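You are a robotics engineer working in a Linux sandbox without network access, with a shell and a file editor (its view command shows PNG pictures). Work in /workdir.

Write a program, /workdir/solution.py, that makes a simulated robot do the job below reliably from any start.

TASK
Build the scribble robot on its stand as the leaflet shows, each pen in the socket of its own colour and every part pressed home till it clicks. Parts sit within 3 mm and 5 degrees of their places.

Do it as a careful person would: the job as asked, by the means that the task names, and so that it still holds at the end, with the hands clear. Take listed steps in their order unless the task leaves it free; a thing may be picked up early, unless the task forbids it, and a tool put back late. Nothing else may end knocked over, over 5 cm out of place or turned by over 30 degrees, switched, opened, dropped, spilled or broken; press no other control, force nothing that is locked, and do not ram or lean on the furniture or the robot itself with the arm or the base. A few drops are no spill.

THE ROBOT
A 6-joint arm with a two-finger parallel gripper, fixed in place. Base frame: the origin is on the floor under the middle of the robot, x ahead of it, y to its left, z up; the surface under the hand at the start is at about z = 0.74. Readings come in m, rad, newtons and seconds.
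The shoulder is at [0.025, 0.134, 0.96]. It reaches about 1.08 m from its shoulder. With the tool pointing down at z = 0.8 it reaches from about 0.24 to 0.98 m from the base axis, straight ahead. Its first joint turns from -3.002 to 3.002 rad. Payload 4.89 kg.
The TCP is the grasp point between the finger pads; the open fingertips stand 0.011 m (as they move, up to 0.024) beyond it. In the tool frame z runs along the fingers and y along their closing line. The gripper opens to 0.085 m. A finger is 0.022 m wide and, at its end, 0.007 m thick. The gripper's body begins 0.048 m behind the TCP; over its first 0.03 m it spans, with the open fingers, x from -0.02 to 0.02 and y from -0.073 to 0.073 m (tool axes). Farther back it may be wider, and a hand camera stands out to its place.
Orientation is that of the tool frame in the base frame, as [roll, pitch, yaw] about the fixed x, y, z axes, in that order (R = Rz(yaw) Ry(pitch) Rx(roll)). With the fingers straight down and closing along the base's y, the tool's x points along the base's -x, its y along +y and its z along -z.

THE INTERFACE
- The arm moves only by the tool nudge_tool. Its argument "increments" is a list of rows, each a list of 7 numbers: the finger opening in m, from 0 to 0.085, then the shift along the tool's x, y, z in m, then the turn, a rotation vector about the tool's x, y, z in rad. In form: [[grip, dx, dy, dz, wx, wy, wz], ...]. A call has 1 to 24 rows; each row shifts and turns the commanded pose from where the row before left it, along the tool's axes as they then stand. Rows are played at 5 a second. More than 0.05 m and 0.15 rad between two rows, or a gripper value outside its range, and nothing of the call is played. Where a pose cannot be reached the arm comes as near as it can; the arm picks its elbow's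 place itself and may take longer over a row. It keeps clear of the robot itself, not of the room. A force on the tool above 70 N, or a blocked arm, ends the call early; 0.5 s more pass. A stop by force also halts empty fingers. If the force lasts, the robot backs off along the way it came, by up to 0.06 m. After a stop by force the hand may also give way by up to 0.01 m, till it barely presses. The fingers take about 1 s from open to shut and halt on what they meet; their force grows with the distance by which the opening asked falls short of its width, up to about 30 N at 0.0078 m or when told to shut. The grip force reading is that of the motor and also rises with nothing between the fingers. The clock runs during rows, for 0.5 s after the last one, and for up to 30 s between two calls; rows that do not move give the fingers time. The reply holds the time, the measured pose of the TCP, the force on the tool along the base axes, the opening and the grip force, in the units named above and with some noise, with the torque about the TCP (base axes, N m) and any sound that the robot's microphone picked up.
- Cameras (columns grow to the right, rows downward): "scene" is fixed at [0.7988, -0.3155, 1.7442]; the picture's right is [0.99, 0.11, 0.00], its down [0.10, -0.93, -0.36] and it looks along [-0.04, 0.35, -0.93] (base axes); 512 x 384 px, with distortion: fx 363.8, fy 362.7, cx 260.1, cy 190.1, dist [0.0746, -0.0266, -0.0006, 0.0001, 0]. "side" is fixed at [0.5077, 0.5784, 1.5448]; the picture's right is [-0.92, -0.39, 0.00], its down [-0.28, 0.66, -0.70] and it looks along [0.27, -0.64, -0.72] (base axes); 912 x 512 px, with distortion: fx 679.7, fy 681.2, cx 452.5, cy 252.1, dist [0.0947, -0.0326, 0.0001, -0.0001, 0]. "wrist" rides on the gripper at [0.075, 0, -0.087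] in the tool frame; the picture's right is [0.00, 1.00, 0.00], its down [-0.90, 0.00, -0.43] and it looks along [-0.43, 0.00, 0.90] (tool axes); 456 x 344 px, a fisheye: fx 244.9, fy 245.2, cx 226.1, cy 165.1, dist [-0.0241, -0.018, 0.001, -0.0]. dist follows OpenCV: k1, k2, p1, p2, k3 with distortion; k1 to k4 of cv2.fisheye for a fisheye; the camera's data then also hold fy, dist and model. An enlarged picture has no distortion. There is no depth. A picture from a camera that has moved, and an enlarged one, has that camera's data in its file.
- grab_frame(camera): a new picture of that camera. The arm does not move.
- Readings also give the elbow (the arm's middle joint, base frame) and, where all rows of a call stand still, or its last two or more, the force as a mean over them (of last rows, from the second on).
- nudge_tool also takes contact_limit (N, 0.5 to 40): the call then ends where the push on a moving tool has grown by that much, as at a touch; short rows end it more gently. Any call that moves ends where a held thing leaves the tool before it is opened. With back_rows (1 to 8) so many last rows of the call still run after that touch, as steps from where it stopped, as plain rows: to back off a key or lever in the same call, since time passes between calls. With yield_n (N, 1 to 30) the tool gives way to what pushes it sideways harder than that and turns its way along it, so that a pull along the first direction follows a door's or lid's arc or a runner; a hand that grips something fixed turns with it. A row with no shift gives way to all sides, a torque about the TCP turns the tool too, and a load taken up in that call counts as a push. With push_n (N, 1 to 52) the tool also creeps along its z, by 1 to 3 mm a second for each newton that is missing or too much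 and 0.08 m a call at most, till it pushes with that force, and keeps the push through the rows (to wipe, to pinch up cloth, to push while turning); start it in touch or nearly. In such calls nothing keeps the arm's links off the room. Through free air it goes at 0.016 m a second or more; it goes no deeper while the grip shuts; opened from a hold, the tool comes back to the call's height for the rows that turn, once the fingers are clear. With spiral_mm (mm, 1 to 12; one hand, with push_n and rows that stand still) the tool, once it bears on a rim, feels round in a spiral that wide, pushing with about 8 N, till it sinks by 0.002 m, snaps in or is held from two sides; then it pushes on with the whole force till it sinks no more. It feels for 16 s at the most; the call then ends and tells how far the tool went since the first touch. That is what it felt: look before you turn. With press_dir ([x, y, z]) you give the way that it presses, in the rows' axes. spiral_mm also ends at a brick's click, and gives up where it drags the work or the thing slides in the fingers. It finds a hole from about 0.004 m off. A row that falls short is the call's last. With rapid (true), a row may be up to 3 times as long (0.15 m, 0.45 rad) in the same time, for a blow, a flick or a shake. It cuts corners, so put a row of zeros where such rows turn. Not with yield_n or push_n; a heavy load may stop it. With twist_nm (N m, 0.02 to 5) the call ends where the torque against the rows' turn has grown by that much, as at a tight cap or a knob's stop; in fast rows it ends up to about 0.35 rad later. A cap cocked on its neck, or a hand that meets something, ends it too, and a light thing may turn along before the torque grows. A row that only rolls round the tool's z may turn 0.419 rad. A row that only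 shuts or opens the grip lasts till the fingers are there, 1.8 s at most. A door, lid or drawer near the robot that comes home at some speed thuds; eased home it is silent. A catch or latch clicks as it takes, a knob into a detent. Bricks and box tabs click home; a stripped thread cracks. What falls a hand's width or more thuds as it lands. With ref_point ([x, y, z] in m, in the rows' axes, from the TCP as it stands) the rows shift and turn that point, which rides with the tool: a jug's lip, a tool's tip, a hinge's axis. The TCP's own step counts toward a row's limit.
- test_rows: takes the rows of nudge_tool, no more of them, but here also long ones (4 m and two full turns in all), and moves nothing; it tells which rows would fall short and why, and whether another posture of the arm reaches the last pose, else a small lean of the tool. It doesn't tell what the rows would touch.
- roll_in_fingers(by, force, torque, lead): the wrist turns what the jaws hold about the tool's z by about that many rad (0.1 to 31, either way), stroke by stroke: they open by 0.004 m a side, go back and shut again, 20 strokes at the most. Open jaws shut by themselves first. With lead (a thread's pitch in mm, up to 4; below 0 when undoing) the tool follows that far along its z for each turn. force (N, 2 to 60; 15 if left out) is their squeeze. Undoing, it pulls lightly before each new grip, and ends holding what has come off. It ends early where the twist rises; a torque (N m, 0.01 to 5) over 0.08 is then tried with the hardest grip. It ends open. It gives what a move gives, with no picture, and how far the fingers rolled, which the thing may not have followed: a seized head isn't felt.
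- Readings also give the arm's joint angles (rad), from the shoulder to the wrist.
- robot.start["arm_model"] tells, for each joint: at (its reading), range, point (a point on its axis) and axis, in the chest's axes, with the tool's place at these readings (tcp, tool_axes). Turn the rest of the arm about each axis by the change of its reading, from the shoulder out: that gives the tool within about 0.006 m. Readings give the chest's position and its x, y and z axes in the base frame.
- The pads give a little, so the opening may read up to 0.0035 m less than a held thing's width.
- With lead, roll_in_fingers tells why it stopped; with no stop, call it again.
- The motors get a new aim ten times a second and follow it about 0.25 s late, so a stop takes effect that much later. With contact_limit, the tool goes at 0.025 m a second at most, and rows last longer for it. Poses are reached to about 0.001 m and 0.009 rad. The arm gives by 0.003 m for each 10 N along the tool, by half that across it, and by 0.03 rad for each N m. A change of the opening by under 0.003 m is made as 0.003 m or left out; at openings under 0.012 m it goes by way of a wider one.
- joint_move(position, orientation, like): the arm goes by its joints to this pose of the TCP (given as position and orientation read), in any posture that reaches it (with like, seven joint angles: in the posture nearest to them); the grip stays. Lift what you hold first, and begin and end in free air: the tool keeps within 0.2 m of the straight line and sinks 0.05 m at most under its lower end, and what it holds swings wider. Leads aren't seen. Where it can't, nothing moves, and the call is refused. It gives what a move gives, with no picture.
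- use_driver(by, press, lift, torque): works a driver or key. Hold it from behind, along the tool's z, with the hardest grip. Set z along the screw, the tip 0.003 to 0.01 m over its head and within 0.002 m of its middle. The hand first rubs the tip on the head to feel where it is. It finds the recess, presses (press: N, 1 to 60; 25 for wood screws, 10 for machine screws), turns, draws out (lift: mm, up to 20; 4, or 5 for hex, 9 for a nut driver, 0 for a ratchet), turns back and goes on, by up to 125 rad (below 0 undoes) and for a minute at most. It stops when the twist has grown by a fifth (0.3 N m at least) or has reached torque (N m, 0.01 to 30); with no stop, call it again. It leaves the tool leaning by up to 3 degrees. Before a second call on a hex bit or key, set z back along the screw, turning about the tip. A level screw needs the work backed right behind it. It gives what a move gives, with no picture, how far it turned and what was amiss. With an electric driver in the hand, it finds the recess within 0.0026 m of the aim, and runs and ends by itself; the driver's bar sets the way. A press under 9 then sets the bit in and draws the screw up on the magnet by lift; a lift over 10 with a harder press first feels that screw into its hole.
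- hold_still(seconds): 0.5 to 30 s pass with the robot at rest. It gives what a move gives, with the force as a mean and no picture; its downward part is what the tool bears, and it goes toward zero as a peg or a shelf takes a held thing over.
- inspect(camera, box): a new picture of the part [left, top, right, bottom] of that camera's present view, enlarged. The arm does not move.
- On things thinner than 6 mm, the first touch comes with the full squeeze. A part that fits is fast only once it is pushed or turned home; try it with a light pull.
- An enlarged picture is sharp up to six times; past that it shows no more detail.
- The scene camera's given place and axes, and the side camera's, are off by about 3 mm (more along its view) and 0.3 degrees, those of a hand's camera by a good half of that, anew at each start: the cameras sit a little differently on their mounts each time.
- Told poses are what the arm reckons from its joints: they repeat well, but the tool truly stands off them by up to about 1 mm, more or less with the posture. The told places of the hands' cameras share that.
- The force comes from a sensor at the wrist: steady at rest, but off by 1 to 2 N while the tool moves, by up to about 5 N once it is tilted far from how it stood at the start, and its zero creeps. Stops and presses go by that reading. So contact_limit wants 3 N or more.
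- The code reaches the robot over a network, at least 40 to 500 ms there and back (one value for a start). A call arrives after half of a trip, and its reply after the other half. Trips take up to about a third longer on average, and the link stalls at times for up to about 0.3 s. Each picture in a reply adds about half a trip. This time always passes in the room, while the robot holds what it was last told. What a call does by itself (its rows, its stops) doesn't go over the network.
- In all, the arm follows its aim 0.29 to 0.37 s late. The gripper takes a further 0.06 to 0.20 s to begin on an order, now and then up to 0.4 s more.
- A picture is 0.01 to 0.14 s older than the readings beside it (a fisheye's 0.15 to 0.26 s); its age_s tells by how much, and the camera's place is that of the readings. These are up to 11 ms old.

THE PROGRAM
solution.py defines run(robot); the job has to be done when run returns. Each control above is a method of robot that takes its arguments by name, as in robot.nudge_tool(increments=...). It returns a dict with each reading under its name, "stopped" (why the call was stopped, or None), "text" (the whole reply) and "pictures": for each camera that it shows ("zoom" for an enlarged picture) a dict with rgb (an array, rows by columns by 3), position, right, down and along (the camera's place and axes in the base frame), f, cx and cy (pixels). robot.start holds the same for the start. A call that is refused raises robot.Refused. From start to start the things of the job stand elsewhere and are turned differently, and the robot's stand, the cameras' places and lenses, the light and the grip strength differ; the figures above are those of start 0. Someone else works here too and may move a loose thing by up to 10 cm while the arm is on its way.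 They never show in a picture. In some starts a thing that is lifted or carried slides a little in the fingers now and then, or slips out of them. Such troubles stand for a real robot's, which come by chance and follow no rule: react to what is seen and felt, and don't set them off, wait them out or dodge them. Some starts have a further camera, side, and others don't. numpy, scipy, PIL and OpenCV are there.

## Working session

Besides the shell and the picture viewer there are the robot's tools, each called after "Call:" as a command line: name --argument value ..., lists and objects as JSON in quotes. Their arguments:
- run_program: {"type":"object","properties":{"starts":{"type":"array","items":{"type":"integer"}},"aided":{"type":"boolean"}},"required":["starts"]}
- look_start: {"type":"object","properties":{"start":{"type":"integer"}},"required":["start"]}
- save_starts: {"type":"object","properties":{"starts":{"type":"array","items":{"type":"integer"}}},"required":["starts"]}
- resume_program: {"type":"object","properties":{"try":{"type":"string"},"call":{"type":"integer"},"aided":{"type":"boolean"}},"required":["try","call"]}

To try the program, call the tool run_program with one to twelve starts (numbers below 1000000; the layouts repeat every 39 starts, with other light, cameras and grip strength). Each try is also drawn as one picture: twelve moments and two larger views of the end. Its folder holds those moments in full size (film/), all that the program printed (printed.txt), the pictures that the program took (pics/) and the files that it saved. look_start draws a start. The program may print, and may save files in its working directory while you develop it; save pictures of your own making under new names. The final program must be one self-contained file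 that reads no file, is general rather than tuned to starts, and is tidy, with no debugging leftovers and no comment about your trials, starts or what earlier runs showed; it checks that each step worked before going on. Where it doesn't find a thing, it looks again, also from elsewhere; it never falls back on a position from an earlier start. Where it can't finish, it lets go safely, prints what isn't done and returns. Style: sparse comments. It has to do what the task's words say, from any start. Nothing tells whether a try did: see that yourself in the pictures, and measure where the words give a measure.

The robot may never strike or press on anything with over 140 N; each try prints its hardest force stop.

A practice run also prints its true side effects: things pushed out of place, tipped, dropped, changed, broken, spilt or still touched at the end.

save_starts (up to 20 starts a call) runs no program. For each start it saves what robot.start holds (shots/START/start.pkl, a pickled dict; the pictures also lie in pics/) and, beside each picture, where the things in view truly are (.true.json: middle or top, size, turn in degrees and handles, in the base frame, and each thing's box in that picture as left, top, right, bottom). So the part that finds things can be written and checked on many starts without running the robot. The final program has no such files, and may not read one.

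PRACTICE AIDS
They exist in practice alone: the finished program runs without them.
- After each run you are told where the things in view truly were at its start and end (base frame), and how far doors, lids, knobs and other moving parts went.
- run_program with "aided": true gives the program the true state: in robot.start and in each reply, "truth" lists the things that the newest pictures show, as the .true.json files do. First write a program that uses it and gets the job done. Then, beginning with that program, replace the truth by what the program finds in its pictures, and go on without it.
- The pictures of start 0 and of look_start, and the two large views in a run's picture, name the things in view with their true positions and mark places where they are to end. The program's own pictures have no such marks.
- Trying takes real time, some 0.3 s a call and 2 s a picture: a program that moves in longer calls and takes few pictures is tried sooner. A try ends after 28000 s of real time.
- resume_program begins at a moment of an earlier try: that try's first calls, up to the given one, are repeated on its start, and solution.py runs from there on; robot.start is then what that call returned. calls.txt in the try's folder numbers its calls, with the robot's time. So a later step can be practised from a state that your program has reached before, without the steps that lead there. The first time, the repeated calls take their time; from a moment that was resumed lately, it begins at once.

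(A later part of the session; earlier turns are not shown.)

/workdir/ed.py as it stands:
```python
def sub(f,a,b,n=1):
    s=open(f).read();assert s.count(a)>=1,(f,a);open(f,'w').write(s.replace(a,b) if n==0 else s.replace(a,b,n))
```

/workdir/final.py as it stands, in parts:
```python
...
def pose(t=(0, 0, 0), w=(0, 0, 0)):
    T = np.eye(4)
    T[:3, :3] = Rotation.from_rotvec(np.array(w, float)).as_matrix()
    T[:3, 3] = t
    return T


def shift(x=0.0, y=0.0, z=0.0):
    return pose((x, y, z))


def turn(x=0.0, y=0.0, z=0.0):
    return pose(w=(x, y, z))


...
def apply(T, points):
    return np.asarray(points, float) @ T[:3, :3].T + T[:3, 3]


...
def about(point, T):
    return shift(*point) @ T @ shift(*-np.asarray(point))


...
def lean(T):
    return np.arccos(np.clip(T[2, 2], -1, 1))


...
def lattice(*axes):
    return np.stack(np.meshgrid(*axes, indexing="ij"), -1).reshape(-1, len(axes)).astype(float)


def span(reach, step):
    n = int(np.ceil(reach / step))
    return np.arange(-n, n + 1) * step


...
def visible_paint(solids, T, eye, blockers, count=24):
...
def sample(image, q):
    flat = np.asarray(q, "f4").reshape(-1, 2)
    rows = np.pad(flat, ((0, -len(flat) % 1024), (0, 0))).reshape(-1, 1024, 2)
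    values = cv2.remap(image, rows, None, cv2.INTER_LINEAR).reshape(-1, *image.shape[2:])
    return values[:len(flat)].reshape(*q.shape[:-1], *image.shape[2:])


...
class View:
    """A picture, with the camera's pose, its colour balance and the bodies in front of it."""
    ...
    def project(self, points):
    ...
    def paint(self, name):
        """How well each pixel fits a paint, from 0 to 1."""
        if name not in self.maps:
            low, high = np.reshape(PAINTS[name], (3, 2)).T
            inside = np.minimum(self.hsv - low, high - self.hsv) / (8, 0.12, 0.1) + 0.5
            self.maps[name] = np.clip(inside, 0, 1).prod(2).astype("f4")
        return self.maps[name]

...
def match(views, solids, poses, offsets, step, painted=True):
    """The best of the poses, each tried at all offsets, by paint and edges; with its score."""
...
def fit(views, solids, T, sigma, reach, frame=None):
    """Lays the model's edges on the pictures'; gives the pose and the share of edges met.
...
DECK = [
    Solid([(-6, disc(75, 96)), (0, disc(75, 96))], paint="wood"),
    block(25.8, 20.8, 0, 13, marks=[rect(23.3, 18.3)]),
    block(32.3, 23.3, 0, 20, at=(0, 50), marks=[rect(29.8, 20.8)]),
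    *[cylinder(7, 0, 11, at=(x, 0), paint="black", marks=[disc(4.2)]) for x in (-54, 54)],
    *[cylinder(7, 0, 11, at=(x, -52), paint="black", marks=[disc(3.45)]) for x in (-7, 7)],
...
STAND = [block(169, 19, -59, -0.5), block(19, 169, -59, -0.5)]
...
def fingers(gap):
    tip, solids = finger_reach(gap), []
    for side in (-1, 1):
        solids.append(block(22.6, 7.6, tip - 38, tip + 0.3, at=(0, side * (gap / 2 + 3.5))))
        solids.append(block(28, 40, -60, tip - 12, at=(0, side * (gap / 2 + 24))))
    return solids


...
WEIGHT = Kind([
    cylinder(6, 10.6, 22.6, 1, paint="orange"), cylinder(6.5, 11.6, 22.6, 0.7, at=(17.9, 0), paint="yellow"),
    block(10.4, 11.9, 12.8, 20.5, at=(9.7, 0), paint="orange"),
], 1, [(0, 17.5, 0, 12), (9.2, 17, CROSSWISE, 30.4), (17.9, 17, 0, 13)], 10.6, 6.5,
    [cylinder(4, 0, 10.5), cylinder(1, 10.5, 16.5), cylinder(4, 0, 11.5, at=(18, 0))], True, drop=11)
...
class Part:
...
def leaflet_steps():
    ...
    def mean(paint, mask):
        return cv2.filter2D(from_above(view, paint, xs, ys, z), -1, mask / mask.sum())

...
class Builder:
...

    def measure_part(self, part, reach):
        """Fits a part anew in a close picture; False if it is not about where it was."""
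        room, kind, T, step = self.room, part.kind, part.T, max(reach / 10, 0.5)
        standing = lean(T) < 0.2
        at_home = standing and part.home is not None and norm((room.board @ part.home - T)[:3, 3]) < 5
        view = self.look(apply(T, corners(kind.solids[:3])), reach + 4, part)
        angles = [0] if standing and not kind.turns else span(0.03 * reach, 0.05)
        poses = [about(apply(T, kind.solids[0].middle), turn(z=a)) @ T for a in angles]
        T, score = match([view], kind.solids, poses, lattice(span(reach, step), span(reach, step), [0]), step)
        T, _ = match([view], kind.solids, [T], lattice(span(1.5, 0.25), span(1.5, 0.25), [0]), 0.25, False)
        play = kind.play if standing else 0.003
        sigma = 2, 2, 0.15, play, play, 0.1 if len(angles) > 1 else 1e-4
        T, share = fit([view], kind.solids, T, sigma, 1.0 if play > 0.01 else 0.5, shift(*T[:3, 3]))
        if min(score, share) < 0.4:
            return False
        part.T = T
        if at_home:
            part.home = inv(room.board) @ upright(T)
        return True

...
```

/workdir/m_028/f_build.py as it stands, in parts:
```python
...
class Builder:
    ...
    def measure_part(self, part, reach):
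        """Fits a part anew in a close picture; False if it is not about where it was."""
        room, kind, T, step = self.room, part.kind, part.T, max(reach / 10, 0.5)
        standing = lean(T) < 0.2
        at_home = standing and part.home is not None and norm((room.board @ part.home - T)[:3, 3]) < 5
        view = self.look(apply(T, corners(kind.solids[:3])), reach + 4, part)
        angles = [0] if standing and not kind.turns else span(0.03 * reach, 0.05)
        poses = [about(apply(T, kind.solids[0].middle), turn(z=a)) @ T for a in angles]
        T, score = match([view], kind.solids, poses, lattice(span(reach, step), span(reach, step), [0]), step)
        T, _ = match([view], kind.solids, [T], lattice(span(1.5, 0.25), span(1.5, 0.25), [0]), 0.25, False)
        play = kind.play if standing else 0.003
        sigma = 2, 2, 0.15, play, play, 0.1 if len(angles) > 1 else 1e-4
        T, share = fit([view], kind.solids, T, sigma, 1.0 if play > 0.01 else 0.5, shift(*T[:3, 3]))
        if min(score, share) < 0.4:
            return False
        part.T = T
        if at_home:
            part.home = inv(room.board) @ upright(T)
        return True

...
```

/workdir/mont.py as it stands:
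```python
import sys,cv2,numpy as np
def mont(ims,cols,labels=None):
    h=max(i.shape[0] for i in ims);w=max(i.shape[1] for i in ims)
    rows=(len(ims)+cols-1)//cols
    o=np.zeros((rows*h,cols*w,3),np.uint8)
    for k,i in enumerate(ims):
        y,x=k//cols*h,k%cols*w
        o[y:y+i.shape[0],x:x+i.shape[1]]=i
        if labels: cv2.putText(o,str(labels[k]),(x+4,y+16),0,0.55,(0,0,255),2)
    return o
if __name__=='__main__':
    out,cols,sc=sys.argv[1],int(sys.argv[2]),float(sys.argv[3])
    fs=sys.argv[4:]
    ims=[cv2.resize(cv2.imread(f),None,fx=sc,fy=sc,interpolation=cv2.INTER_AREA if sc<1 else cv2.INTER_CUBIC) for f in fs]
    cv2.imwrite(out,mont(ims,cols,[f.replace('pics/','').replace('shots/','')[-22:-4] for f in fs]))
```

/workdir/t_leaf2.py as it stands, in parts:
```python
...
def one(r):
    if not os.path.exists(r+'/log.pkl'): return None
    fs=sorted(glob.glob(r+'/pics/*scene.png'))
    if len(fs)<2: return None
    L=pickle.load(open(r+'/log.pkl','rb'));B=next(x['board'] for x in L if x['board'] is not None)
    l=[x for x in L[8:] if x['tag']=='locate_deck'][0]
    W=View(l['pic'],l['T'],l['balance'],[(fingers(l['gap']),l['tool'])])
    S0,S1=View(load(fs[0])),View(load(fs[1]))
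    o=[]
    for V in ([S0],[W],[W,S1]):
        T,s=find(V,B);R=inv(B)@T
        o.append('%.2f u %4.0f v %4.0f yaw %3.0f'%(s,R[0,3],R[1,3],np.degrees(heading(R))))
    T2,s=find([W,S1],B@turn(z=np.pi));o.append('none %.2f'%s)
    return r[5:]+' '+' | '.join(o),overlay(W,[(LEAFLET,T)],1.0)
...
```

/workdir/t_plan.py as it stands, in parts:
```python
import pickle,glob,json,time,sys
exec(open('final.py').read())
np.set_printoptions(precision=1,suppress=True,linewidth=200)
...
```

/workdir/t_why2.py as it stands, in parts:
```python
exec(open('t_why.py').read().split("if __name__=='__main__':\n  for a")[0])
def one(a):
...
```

```bash
cd /workdir && ls runs/029_start126 runs/029_start126/film; sed -n 1,200p runs/029_start126/calls.txt | awk 'NR>=40 && NR<=110' | cut -c1-110; ls runs/029_start126/pics | grep png | sed -n 1,50p | tr '\n' ' '
```

```text
runs/029_start126:
calls.txt
film
film.png
pics
printed.txt
solution.py

runs/029_start126/film:
00_0s.png
01_28s.png
02_59s.png
03_82s.png
04_103s.png
05_131s.png
06_192s.png
07_241s.png
08_301s.png
09_371s.png
10_460s.png
11_565s.png
40 76.1 s inspect
41 78.2 s nudge_tool
42 80.2 s nudge_tool
43 81.9 s nudge_tool
44 83.7 s nudge_tool
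45 85.5 s nudge_tool
46 87.0 s nudge_tool
47 87.3 s inspect
48 89.1 s nudge_tool
49 92.1 s nudge_tool
50 92.4 s inspect
51 95.4 s nudge_tool
52 95.7 s inspect
53 97.3 s nudge_tool
54 102.3 s nudge_tool
55 102.7 s grab_frame
56 104.0 s inspect
57 105.0 s grab_frame
58 109.3 s nudge_tool
59 109.6 s grab_frame
60 114.2 s nudge_tool
61 114.5 s grab_frame
62 120.5 s nudge_tool
63 122.9 s nudge_tool
64 123.2 s grab_frame
65 126.0 s nudge_tool
66 126.3 s inspect
67 130.9 s nudge_tool
68 131.2 s inspect
69 137.2 s nudge_tool
70 139.3 s nudge_tool
71 139.7 s inspect
72 163.9 s nudge_tool
73 164.2 s inspect
74 165.6 s nudge_tool
75 167.5 s nudge_tool
76 169.5 s nudge_tool
77 169.8 s inspect
78 172.6 s nudge_tool
79 174.6 s nudge_tool
80 178.6 s nudge_tool
81 178.9 s inspect
82 179.8 s inspect
83 182.2 s nudge_tool
84 182.5 s inspect
85 183.3 s inspect
86 185.4 s nudge_tool
87 186.8 s nudge_tool
88 188.6 s nudge_tool
89 190.2 s nudge_tool
90 192.1 s nudge_tool
91 193.5 s nudge_tool
92 193.8 s inspect
93 197.1 s nudge_tool
94 197.4 s inspect
95 200.3 s nudge_tool
96 200.6 s inspect
97 202.1 s nudge_tool
98 203.9 s nudge_tool
99 205.9 s nudge_tool
100 206.2 s inspect
101 208.8 s nudge_tool
102 211.0 s nudge_tool
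103 215.1 s nudge_tool
104 215.3 s inspect
105 216.2 s inspect
106 218.8 s nudge_tool
107 219.1 s inspect
108 220.0 s inspect
109 222.0 s nudge_tool
110 223.4 s nudge_tool
000_scene.png 000_side.png 000_wrist.png 001_wrist.png 004_wrist.png 005_zoom.png 007_zoom.png 011_zoom.png 013_zoom.png 014_zoom.png 017_zoom.png 019_zoom.png 022_zoom.png 024_zoom.png 029_zoom.png 035_zoom.png 036_zoom.png 038_zoom.png 039_zoom.png 049_zoom.png 051_zoom.png 060_zoom.png 064_zoom.png 066_zoom.png 070_wrist.png 072_zoom.png 073_scene.png 075_wrist.png 078_wrist.png 082_wrist.png 084_zoom.png 087_zoom.png 091_zoom.png 094_zoom.png 098_zoom.png 103_zoom.png 104_zoom.png 107_zoom.png 108_zoom.png 116_zoom.png 118_zoom.png 120_zoom.png 125_zoom.png 130_zoom.png 131_zoom.png 133_zoom.png 134_zoom.png 146_zoom.png 150_zoom.png 152_zoom.png 
```

View /workdir/runs/029_start126/film.png

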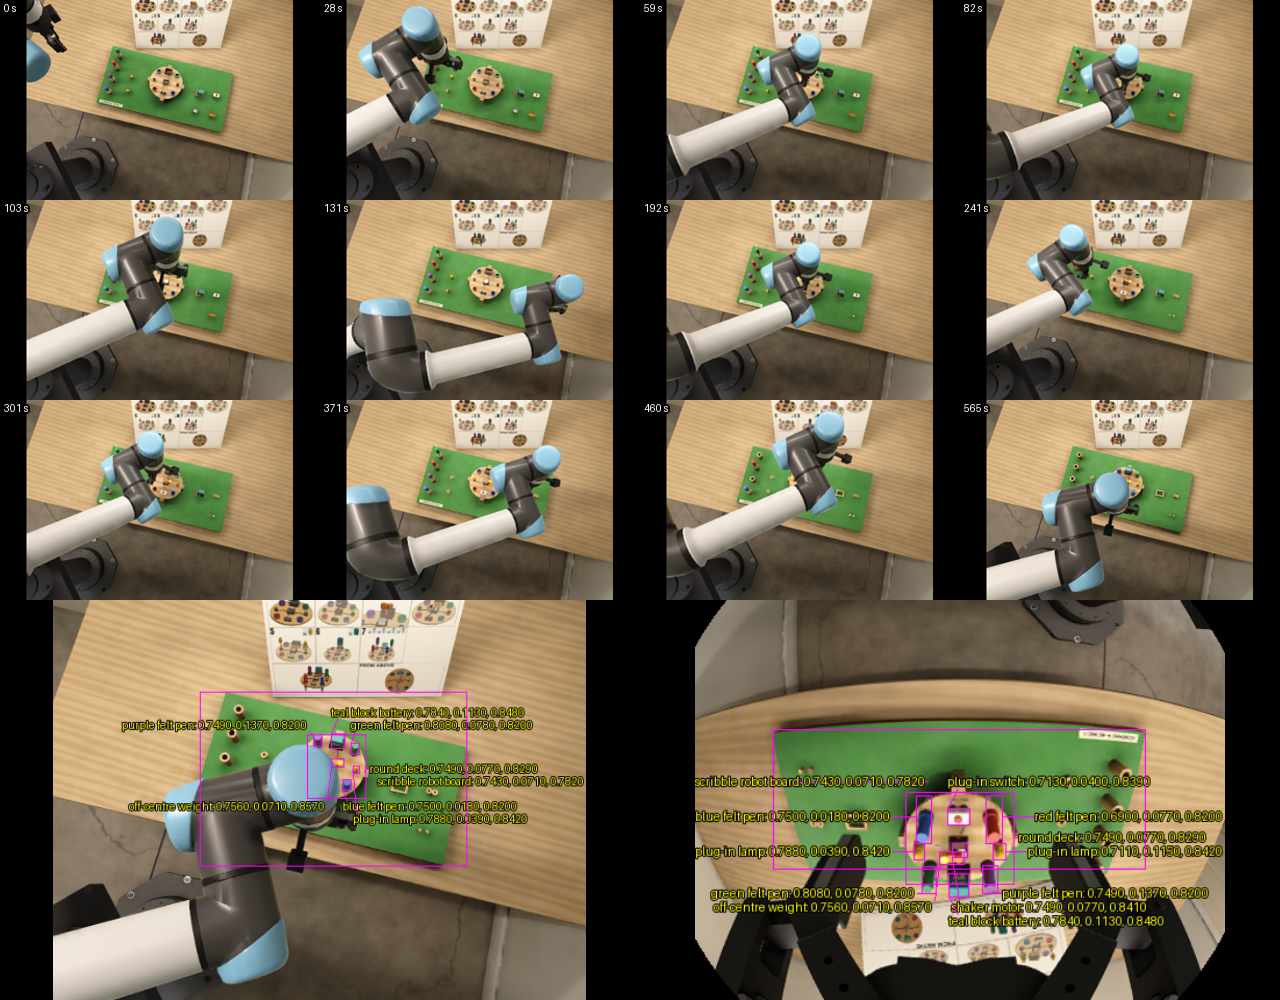

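```bash
cd /workdir && python3 - <<'E'
import cv2,numpy as np
from mont import mont
names='019_zoom 022_zoom 066_zoom 070_wrist 084_zoom 087_zoom 091_zoom 094_zoom'.split()
ims=[]
for n in names:
    im=cv2.imread(f'runs/029_start126/pics/{n}.png');h=400;im=cv2.resize(im,(int(im.shape[1]*h/im.shape[0]),h));ims.append(cv2.copyMakeBorder(im,0,0,0,max(0,532-im.shape[1]),0)[:,:532].copy())
cv2.imwrite('v/a.png',mont(ims,4,names))
E
```

```text
(no output)
```

View /workdir/v/a.png

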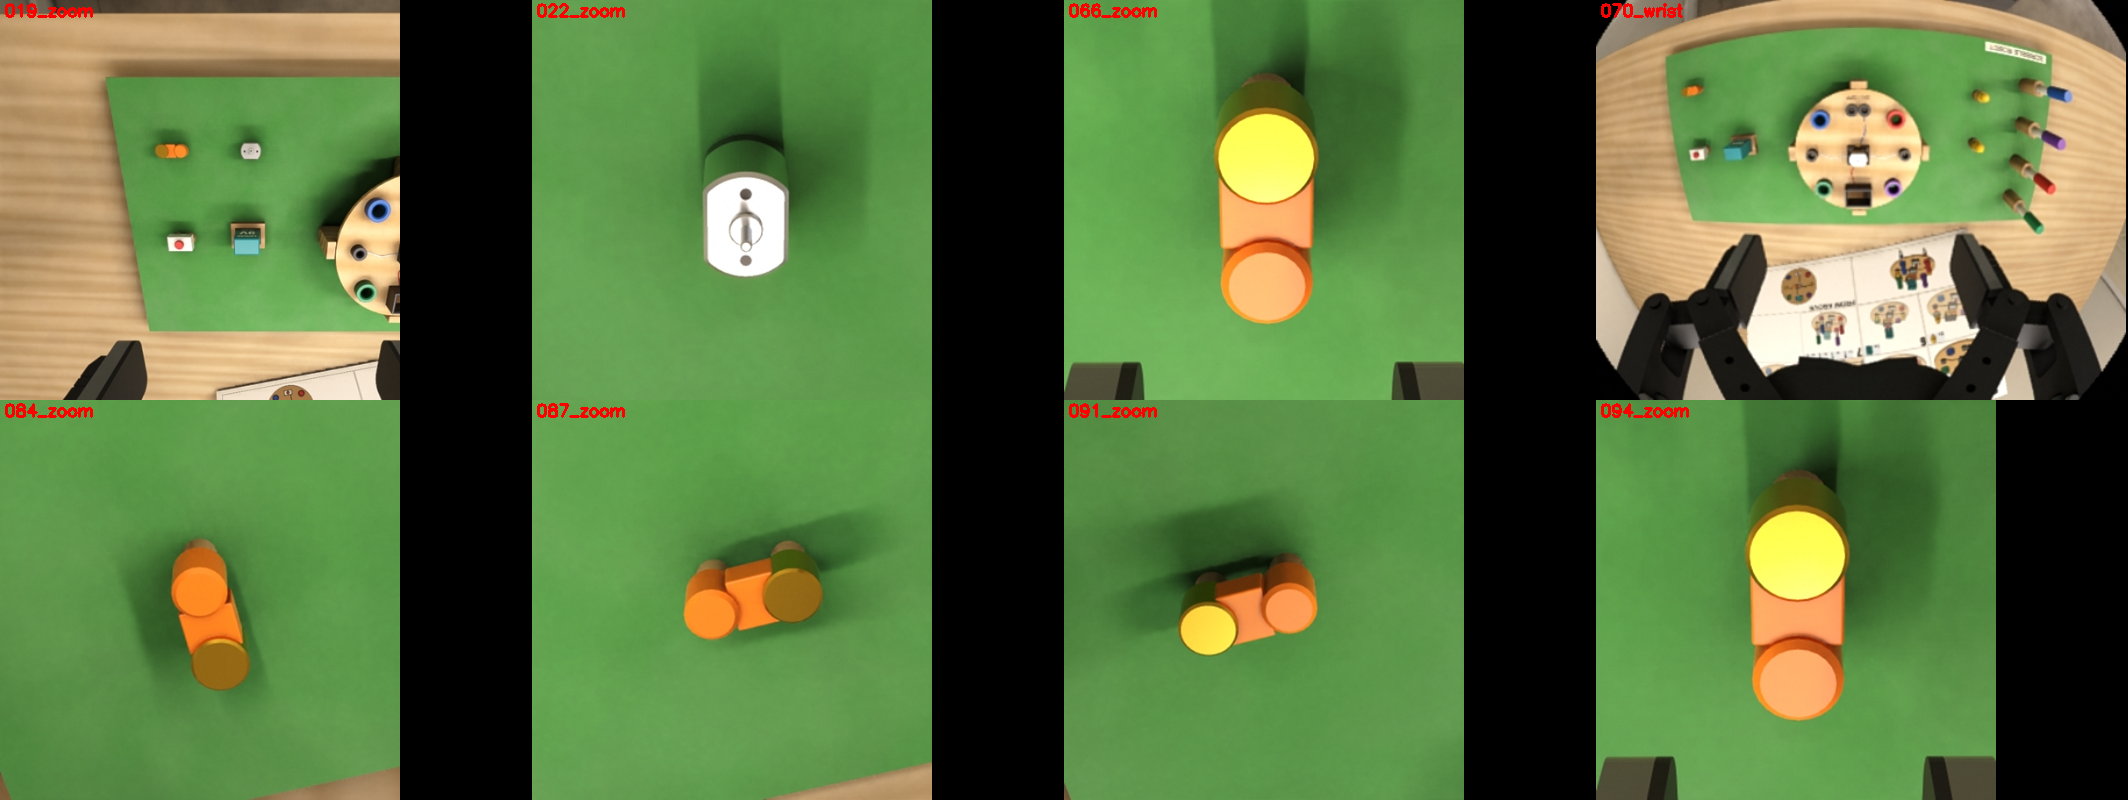

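```bash
cd /workdir && md5sum solution.py final.py && export OMP_NUM_THREADS=1 OPENBLAS_NUM_THREADS=1 && cat > t_glare.py <<'E'
exec(open('final.py').read())
import json
def load(f):
    c=json.load(open(f[:-4]+'.json'));c['rgb']=cv2.imread(f)[...,::-1].copy();return c
for n in ('066','094'):
    V=View(load(f'runs/029_start126/pics/{n}_zoom.png'))
    T0=pose((855-6.5,-155+6.5,765),(0,0,-np.pi/4));S=WEIGHT.solids
    poses=[about(apply(T0,S[0].middle),turn(z=a))@T0 for a in span(.3,.05)]
    off=lattice(span(10,1),span(10,1),[0])
    T,s=match([V],S,poses,off,1)
    T2,s2=match([V],S,poses,off,1,False)
    T2,e=match([V],S,[T2],lattice(span(1.5,.25),span(1.5,.25),[0]),.25,False)
    T2,sh=fit([V],S,T2,(2,2,.15,.003,.003,.1),.5,shift(*T2[:3,3]))
    print(n,'painted',round(s,2),T[:3,3].round(1),'edges only',round(s2,2),T2[:3,3].round(1),'share',round(sh,2))
    for name,P in visible_paint(S,T2,V.eye,[]):
        q=V.project(apply(T2,P));print('   ',name,'hsv',np.median(sample(V.hsv,q),0).round(2),'paint',sample(V.paint(name),q).mean().round(2))
E
python3 t_glare.py; grep -h " sc .* on board" runs/02[3-8]_*/trace.txt | python3 -c "
import sys,collections,numpy as np
D=collections.defaultdict(list)
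for l in sys.stdin:
    w=l.split();i=w.index('sc');D[' '.join(w[1:i])].append((float(w[i+1]),float(w[i+3])))
for k,v in D.items():
    v=np.array(v);print(k.ljust(12),len(v),'score pct 0/1/5/50',np.percentile(v[:,0],[0,1,5,50]).round(2),'low:',[tuple(x) for x in v[v[:,0]<.47].tolist()][:14])
"
```

```text
225efcd9e143fa533667c6605432c1ee  solution.py
225efcd9e143fa533667c6605432c1ee  final.py
066 painted 0.62 [ 847.5 -147.5  765. ] edges only 0.85 [ 847.5 -147.8  765. ] share 0.92
    orange hsv [32.07  0.53  1.  ] paint 0.49
    yellow hsv [59.99  0.62  1.  ] paint 0.42
    orange hsv [28.97  0.56  1.  ] paint 0.73
094 painted 0.75 [ 847.5 -147.5  765. ] edges only 0.85 [ 847.4 -147.8  765. ] share 0.93
    orange hsv [27.77  0.57  1.  ] paint 0.81
    yellow hsv [60.    0.65  1.  ] paint 0.51
    orange hsv [25.51  0.6   1.  ] paint 0.99
motor        180 score pct 0/1/5/50 [0.   0.   0.04 0.77] low: [(0.0, 0.82), (0.0, 0.59), (0.0, 0.36), (0.0, 0.48), (0.0, 0.67), (0.0, 0.29), (0.04, 0.08), (0.04, 0.05), (0.0, 0.05), (0.0, 0.0)]
weight       232 score pct 0/1/5/50 [0.   0.13 0.59 0.8 ] low: [(0.0, 0.0), (0.0, 0.03), (0.34, 0.67), (0.04, 0.13)]
switch       206 score pct 0/1/5/50 [0.   0.02 0.6  0.8 ] low: [(0.0, 0.04), (0.0, 0.0), (0.0, 0.05)]
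first lamp   416 score pct 0/1/5/50 [0.   0.   0.68 0.75] low: [(0.0, 0.04), (0.0, 0.01), (0.0, 0.0), (0.0, 0.03), (0.0, 0.0), (0.0, 0.0), (0.0, 0.0)]
battery      246 score pct 0/1/5/50 [0.58 0.65 0.69 0.78] low: []
purple pen   196 score pct 0/1/5/50 [0.   0.24 0.77 0.81] low: [(0.24, 0.44), (0.29, 0.24), (0.0, 0.0), (0.22, 0.09)]
green pen    198 score pct 0/1/5/50 [0.21 0.43 0.58 0.75] low: [(0.43, 0.78), (0.4, 0.84), (0.44, 0.42), (0.46, 0.89), (0.21, 0.64)]
blue pen     185 score pct 0/1/5/50 [0.68 0.76 0.78 0.82] low: []
red pen      190 score pct 0/1/5/50 [0.17 0.7  0.78 0.83] low: [(0.17, 0.21), (0.26, 0.05)]
```

```bash
cd /workdir && export OMP_NUM_THREADS=1 OPENBLAS_NUM_THREADS=1 && cat > t_glare.py <<'E'
exec(open('final.py').read())
import json
def load(f):
    c=json.load(open(f[:-4]+'.json'));c['rgb']=cv2.imread(f)[...,::-1].copy();return c
V=View(load('runs/029_start126/pics/014_zoom.png'));deck=pose((749,77,824),(0,0,np.radians(-44.5)))
wood=np.median(sample(V.rgb,V.project(apply(deck,lattice(span(45,3),span(45,3),[0])))),0);bal=np.array([1.175,1,.78])*wood[1]/wood;print('wood',wood,'balance',bal)
for n in ('066','094'):
    V=View(load(f'runs/029_start126/pics/{n}_zoom.png'),balance=bal)
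    T0=pose((855-6.5,-155+6.5,765),(0,0,-np.pi/4));S=WEIGHT.solids
    poses=[about(apply(T0,S[0].middle),turn(z=a))@T0 for a in span(.3,.05)]
    off=lattice(span(10,1),span(10,1),[0])
    T,s=match([V],S,poses,off,1)
    T1,e=match([V],S,[T],lattice(span(1.5,.25),span(1.5,.25),[0]),.25,False)
    T1,sh1=fit([V],S,T1,(2,2,.15,.003,.003,.1),.5,shift(*T1[:3,3]))
    T2,s2=match([V],S,poses,off,1,False)
    T2,e=match([V],S,[T2],lattice(span(1.5,.25),span(1.5,.25),[0]),.25,False)
    T2,sh=fit([V],S,T2,(2,2,.15,.003,.003,.1),.5,shift(*T2[:3,3]))
    print(n,'painted',round(s,2),T[:3,3].round(1),'share',round(sh1,2),'edges only',round(s2,2),T2[:3,3].round(1),'share',round(sh,2))
    for name,P in visible_paint(S,T2,V.eye,[]):
        q=V.project(apply(T2,P));print('   ',name,'hsv',np.median(sample(V.hsv,q),0).round(2),'paint',sample(V.paint(name),q).mean().round(2))
E
python3 t_glare.py
cat > t_end.py <<'E'
import numpy as np
# red blue green purple motor weight battery switch lamp lamp deck: x y (mm) yaw, as reported at the end
R={126:"690 77 -44 750 18 -44 808 78 -45 749 137 -45 749 77 -44 756 71 -45 784 113 -44 713 40 -45 711 115 -45 788 39 -45 749 77 -44",
127:"691 9 -47 748 -52 -47 809 5 -47 752 67 -46 750 7 -47 756 0 -47 787 41 -47 712 -28 -47 713 47 -47 787 -32 -47 750 7 -47",
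128:"726 -29 -45 786 -88 -45 845 -28 -45 785 31 -45 786 -29 -44 792 -35 -45 821 7 -45 749 -66 -45 747 9 -45 824 -67 -45 786 -29 -45",
129:"725 -99 -44 785 -158 -44 844 -98 -45 784 -39 -45 784 -99 -44 791 -105 -45 819 -63 -44 748 -136 -44 746 -61 -44 823 -136 -44 784 -99 -44",
130:"726 -98 -46 785 -157 -45 844 -98 -45 785 -38 -45 785 -98 -45 791 -104 -45 820 -63 -46 748 -134 -45 747 -60 -45 823 -136 -21 785 -98 -45",
131:"761 -135 -45 820 -195 -45 880 -135 -32 821 -76 -36 820 -135 -45 827 -142 -45 856 -100 -45 784 -172 -45 782 -97 -45 859 -174 -45 820 -135 -45",
132:"761 8 -46 820 -52 -46 880 7 -46 821 67 -46 821 7 -46 827 1 -46 856 42 -45 783 -29 -46 783 46 -45 858 -31 -46 821 7 -46",
133:"726 44 -46 784 -17 -46 845 41 -46 787 102 -46 785 43 -47 792 36 -47 822 77 -46 748 7 -47 748 82 -46 822 4 -46 785 43 -47",
134:"726 -97 -46 784 -157 -46 844 -99 -45 786 -39 -45 785 -98 -46 791 -105 -45 821 -63 -45 748 -134 -46 747 -59 -46 823 -137 -46 785 -98 -46",
135:"727 -28 -45 786 -88 -45 845 -29 -45 786 31 -45 786 -28 -45 793 -35 -45 822 7 -45 749 -65 -45 748 10 -45 824 -67 -46 786 -28 -45",
136:"760 -64 -45 820 -123 -54 879 -63 -176 819 -4 -45 820 -64 -44 826 -70 -45 855 -28 -45 783 -101 -44 781 -26 -45 858 -102 -45 820 -64 -45",
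137:"726 42 -26 784 -18 -46 845 41 -56 786 101 -46 785 42 -46 792 35 -46 821 77 -45 748 5 -46 747 80 -46 823 3 -46 785 42 -46"}
seat=np.array([(-42,-42),(42,-42),(42,42),(-42,42),(0,0),(9.2,0),(0,50),(0,-52),(-54,0),(54,0)])
for k,v in R.items():
    a=np.array(v.split(),float).reshape(11,3);t=np.radians(a[10,2]);M=np.array([[np.cos(t),-np.sin(t)],[np.sin(t),np.cos(t)]])
    print(k,'worst mm %.1f'%np.linalg.norm((a[:10,:2]-a[10,:2])@M-seat,axis=1).max(),'worst turn of non-round parts',np.abs(a[4:8,2]-a[10,2]).max())
E
python3 t_end.py
```

```text
wood [233.22559 189.35352 129.3125 ] balance [0.95397072 1.         1.14216137]
066 painted 0.36 [ 845.5 -146.5  765. ] share 0.92 edges only 0.85 [ 847.5 -147.8  765. ] share 0.92
    orange hsv [31.33  0.44  0.95] paint 0.24
    yellow hsv [64.85  0.57  1.  ] paint 0.05
    orange hsv [27.66  0.48  0.95] paint 0.09
094 painted 0.44 [ 846.5 -148.5  765. ] share 0.56 edges only 0.85 [ 847.4 -147.8  765. ] share 0.93
    orange hsv [26.23  0.49  0.95] paint 0.31
    yellow hsv [64.64  0.6   1.  ] paint 0.08
    orange hsv [23.92  0.52  0.95] paint 0.4
126 worst mm 1.2 worst turn of non-round parts 1.0
127 worst mm 0.6 worst turn of non-round parts 0.0
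128 worst mm 1.2 worst turn of non-round parts 1.0
129 worst mm 1.2 worst turn of non-round parts 1.0
130 worst mm 0.8 worst turn of non-round parts 1.0
131 worst mm 1.2 worst turn of non-round parts 0.0
132 worst mm 1.2 worst turn of non-round parts 1.0
133 worst mm 1.2 worst turn of non-round parts 1.0
134 worst mm 0.5 worst turn of non-round parts 1.0
135 worst mm 1.1 worst turn of non-round parts 0.0
136 worst mm 1.2 worst turn of non-round parts 1.0
137 worst mm 1.1 worst turn of non-round parts 1.0
```

```bash
cd /workdir && export OMP_NUM_THREADS=1 OPENBLAS_NUM_THREADS=1 && cat > t_mp.py <<'E'
exec(open('final.py').read())
import pickle,glob,sys,collections
K={p.name:p.kind for p in leaflet_steps()}
def one(r):
    L=pickle.load(open(r+'/log.pkl','rb'));out=[]
    for i,l in enumerate(L):
        if l['tag']!='measure_part' or not l['fits']: continue
        name=l['part'];kind=K[name];T0=next(p[1] for p in l['parts'] if p[0]==name)
        if T0 is None: continue
        bodies=[(DECK,l['deck']),(STAND,l['deck'])]
        for nm,T,home,seat,fitted in l['parts']:
            if home is not None and K[nm].holder: bodies.append((K[nm].holder,l['board']@home))
            if nm!=name and T is not None: bodies.append((K[nm].solids,l['deck']@seat if fitted else T))
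        near=[b for b in bodies if norm(b[1][:2,3]-T0[:2,3])<170]
        view=View(l['pic'],l['T'],l['balance'],[(fingers(l['gap']),l['tool'])]+near)
        reach=10 if L[i+1:] and L[i+1]['tag']=='measure_part' and L[i+1]['part']==name else 3
        step=max(reach/10,.5);standing=lean(T0)<.2
        angles=[0] if standing and not kind.turns else span(.03*reach,.05)
        poses=[about(apply(T0,kind.solids[0].middle),turn(z=a))@T0 for a in angles]
        T1,score=match([view],kind.solids,poses,lattice(span(reach,step),span(reach,step),[0]),step)
        res=[]
        for w in (1.5,3):
            T,_=match([view],kind.solids,[T1],lattice(span(w,.25),span(w,.25),[0]),.25,False)
            play=kind.play if standing else .003
            T,sh=fit([view],kind.solids,T,(2,2,.15,play,play,.1 if len(angles)>1 else 1e-4),1. if play>.01 else .5,shift(*T[:3,3]))
            res.append((T,sh))
        m=kind.solids[0].middle
        out.append((r[5:]+':%d'%i,name,standing,score,res[0][1],res[1][1],norm(apply(res[0][0],m)-apply(res[1][0],m))))
    return out
if __name__=='__main__':
    from multiprocessing import Pool
    cv2.setNumThreads(1)
    with Pool(2) as P: A=sum(P.map(one,sorted(glob.glob('runs/02[578]_*'))),[])
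    print(len(A),'measurements')
    for a in A:
        if a[6]>.4 or (a[3]<.45 and a[5]>.6): print(a[0],a[1],a[2],'score %.2f share %.2f -> %.2f moved %.1f'%a[3:])
E
time python3 t_mp.py
```

```text
867 measurements
027_start116:27 motor False score 0.00 share 0.36 -> 0.39 moved 2.7
027_start116:67 switch True score 0.00 share 0.04 -> 0.05 moved 1.1
027_start123:24 motor False score 0.00 share 0.48 -> 0.48 moved 1.1
027_start123:39 motor False score 0.00 share 0.67 -> 0.67 moved 0.0
027_start124:83 motor False score 0.00 share 0.29 -> 0.29 moved 2.9
028_start14:8 motor True score 0.03 share 0.09 -> 0.08 moved 1.6
028_start14:31 switch True score 0.00 share 0.00 -> 0.00 moved 1.8
028_start3:8 motor True score 0.00 share 0.06 -> 0.06 moved 1.6
028_start3:63 purple pen True score 0.00 share 0.00 -> 0.01 moved 3.6
028_start47:8 motor True score 0.00 share 0.05 -> 0.08 moved 5.7
028_start47:46 switch True score 0.00 share 0.01 -> 0.03 moved 3.2
028_start90:8 motor True score 0.00 share 0.01 -> 0.01 moved 2.7
028_start90:65 purple pen True score 0.15 share 0.02 -> 0.05 moved 3.4
real	0m58.563s
user	1m49.872s
sys	0m3.159s
```

```bash
cd /workdir && python3 - <<'E'
from ed import sub
sub('m/f_build.py','''[T], lattice(span(1.5, 0.25), span(1.5, 0.25), [0]), 0.25, False)
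        play =''','''[T], lattice(span(3, 0.25), span(3, 0.25), [0]), 0.25, False)
        play =''')
sub('m/f_build.py','''        if min(score, share) < 0.4:
            return False
''','''        if share < 0.4 or score < (0.25 if share > 0.8 else 0.4):     # glare bleaches paint, but not edges
            return False
''')
E
./mk.sh final && diff runs/029_start126/solution.py solution.py; md5sum solution.py
```

```text
1349c1349
<         T, _ = match([view], kind.solids, [T], lattice(span(1.5, 0.25), span(1.5, 0.25), [0]), 0.25, False)
---
>         T, _ = match([view], kind.solids, [T], lattice(span(3, 0.25), span(3, 0.25), [0]), 0.25, False)
1353c1353
<         if min(score, share) < 0.4:
---
>         if share < 0.4 or score < (0.25 if share > 0.8 else 0.4):     # glare bleaches paint, but not edges
36e214a1a7cfe5b2d1d7a6a5450c568b  solution.py
```

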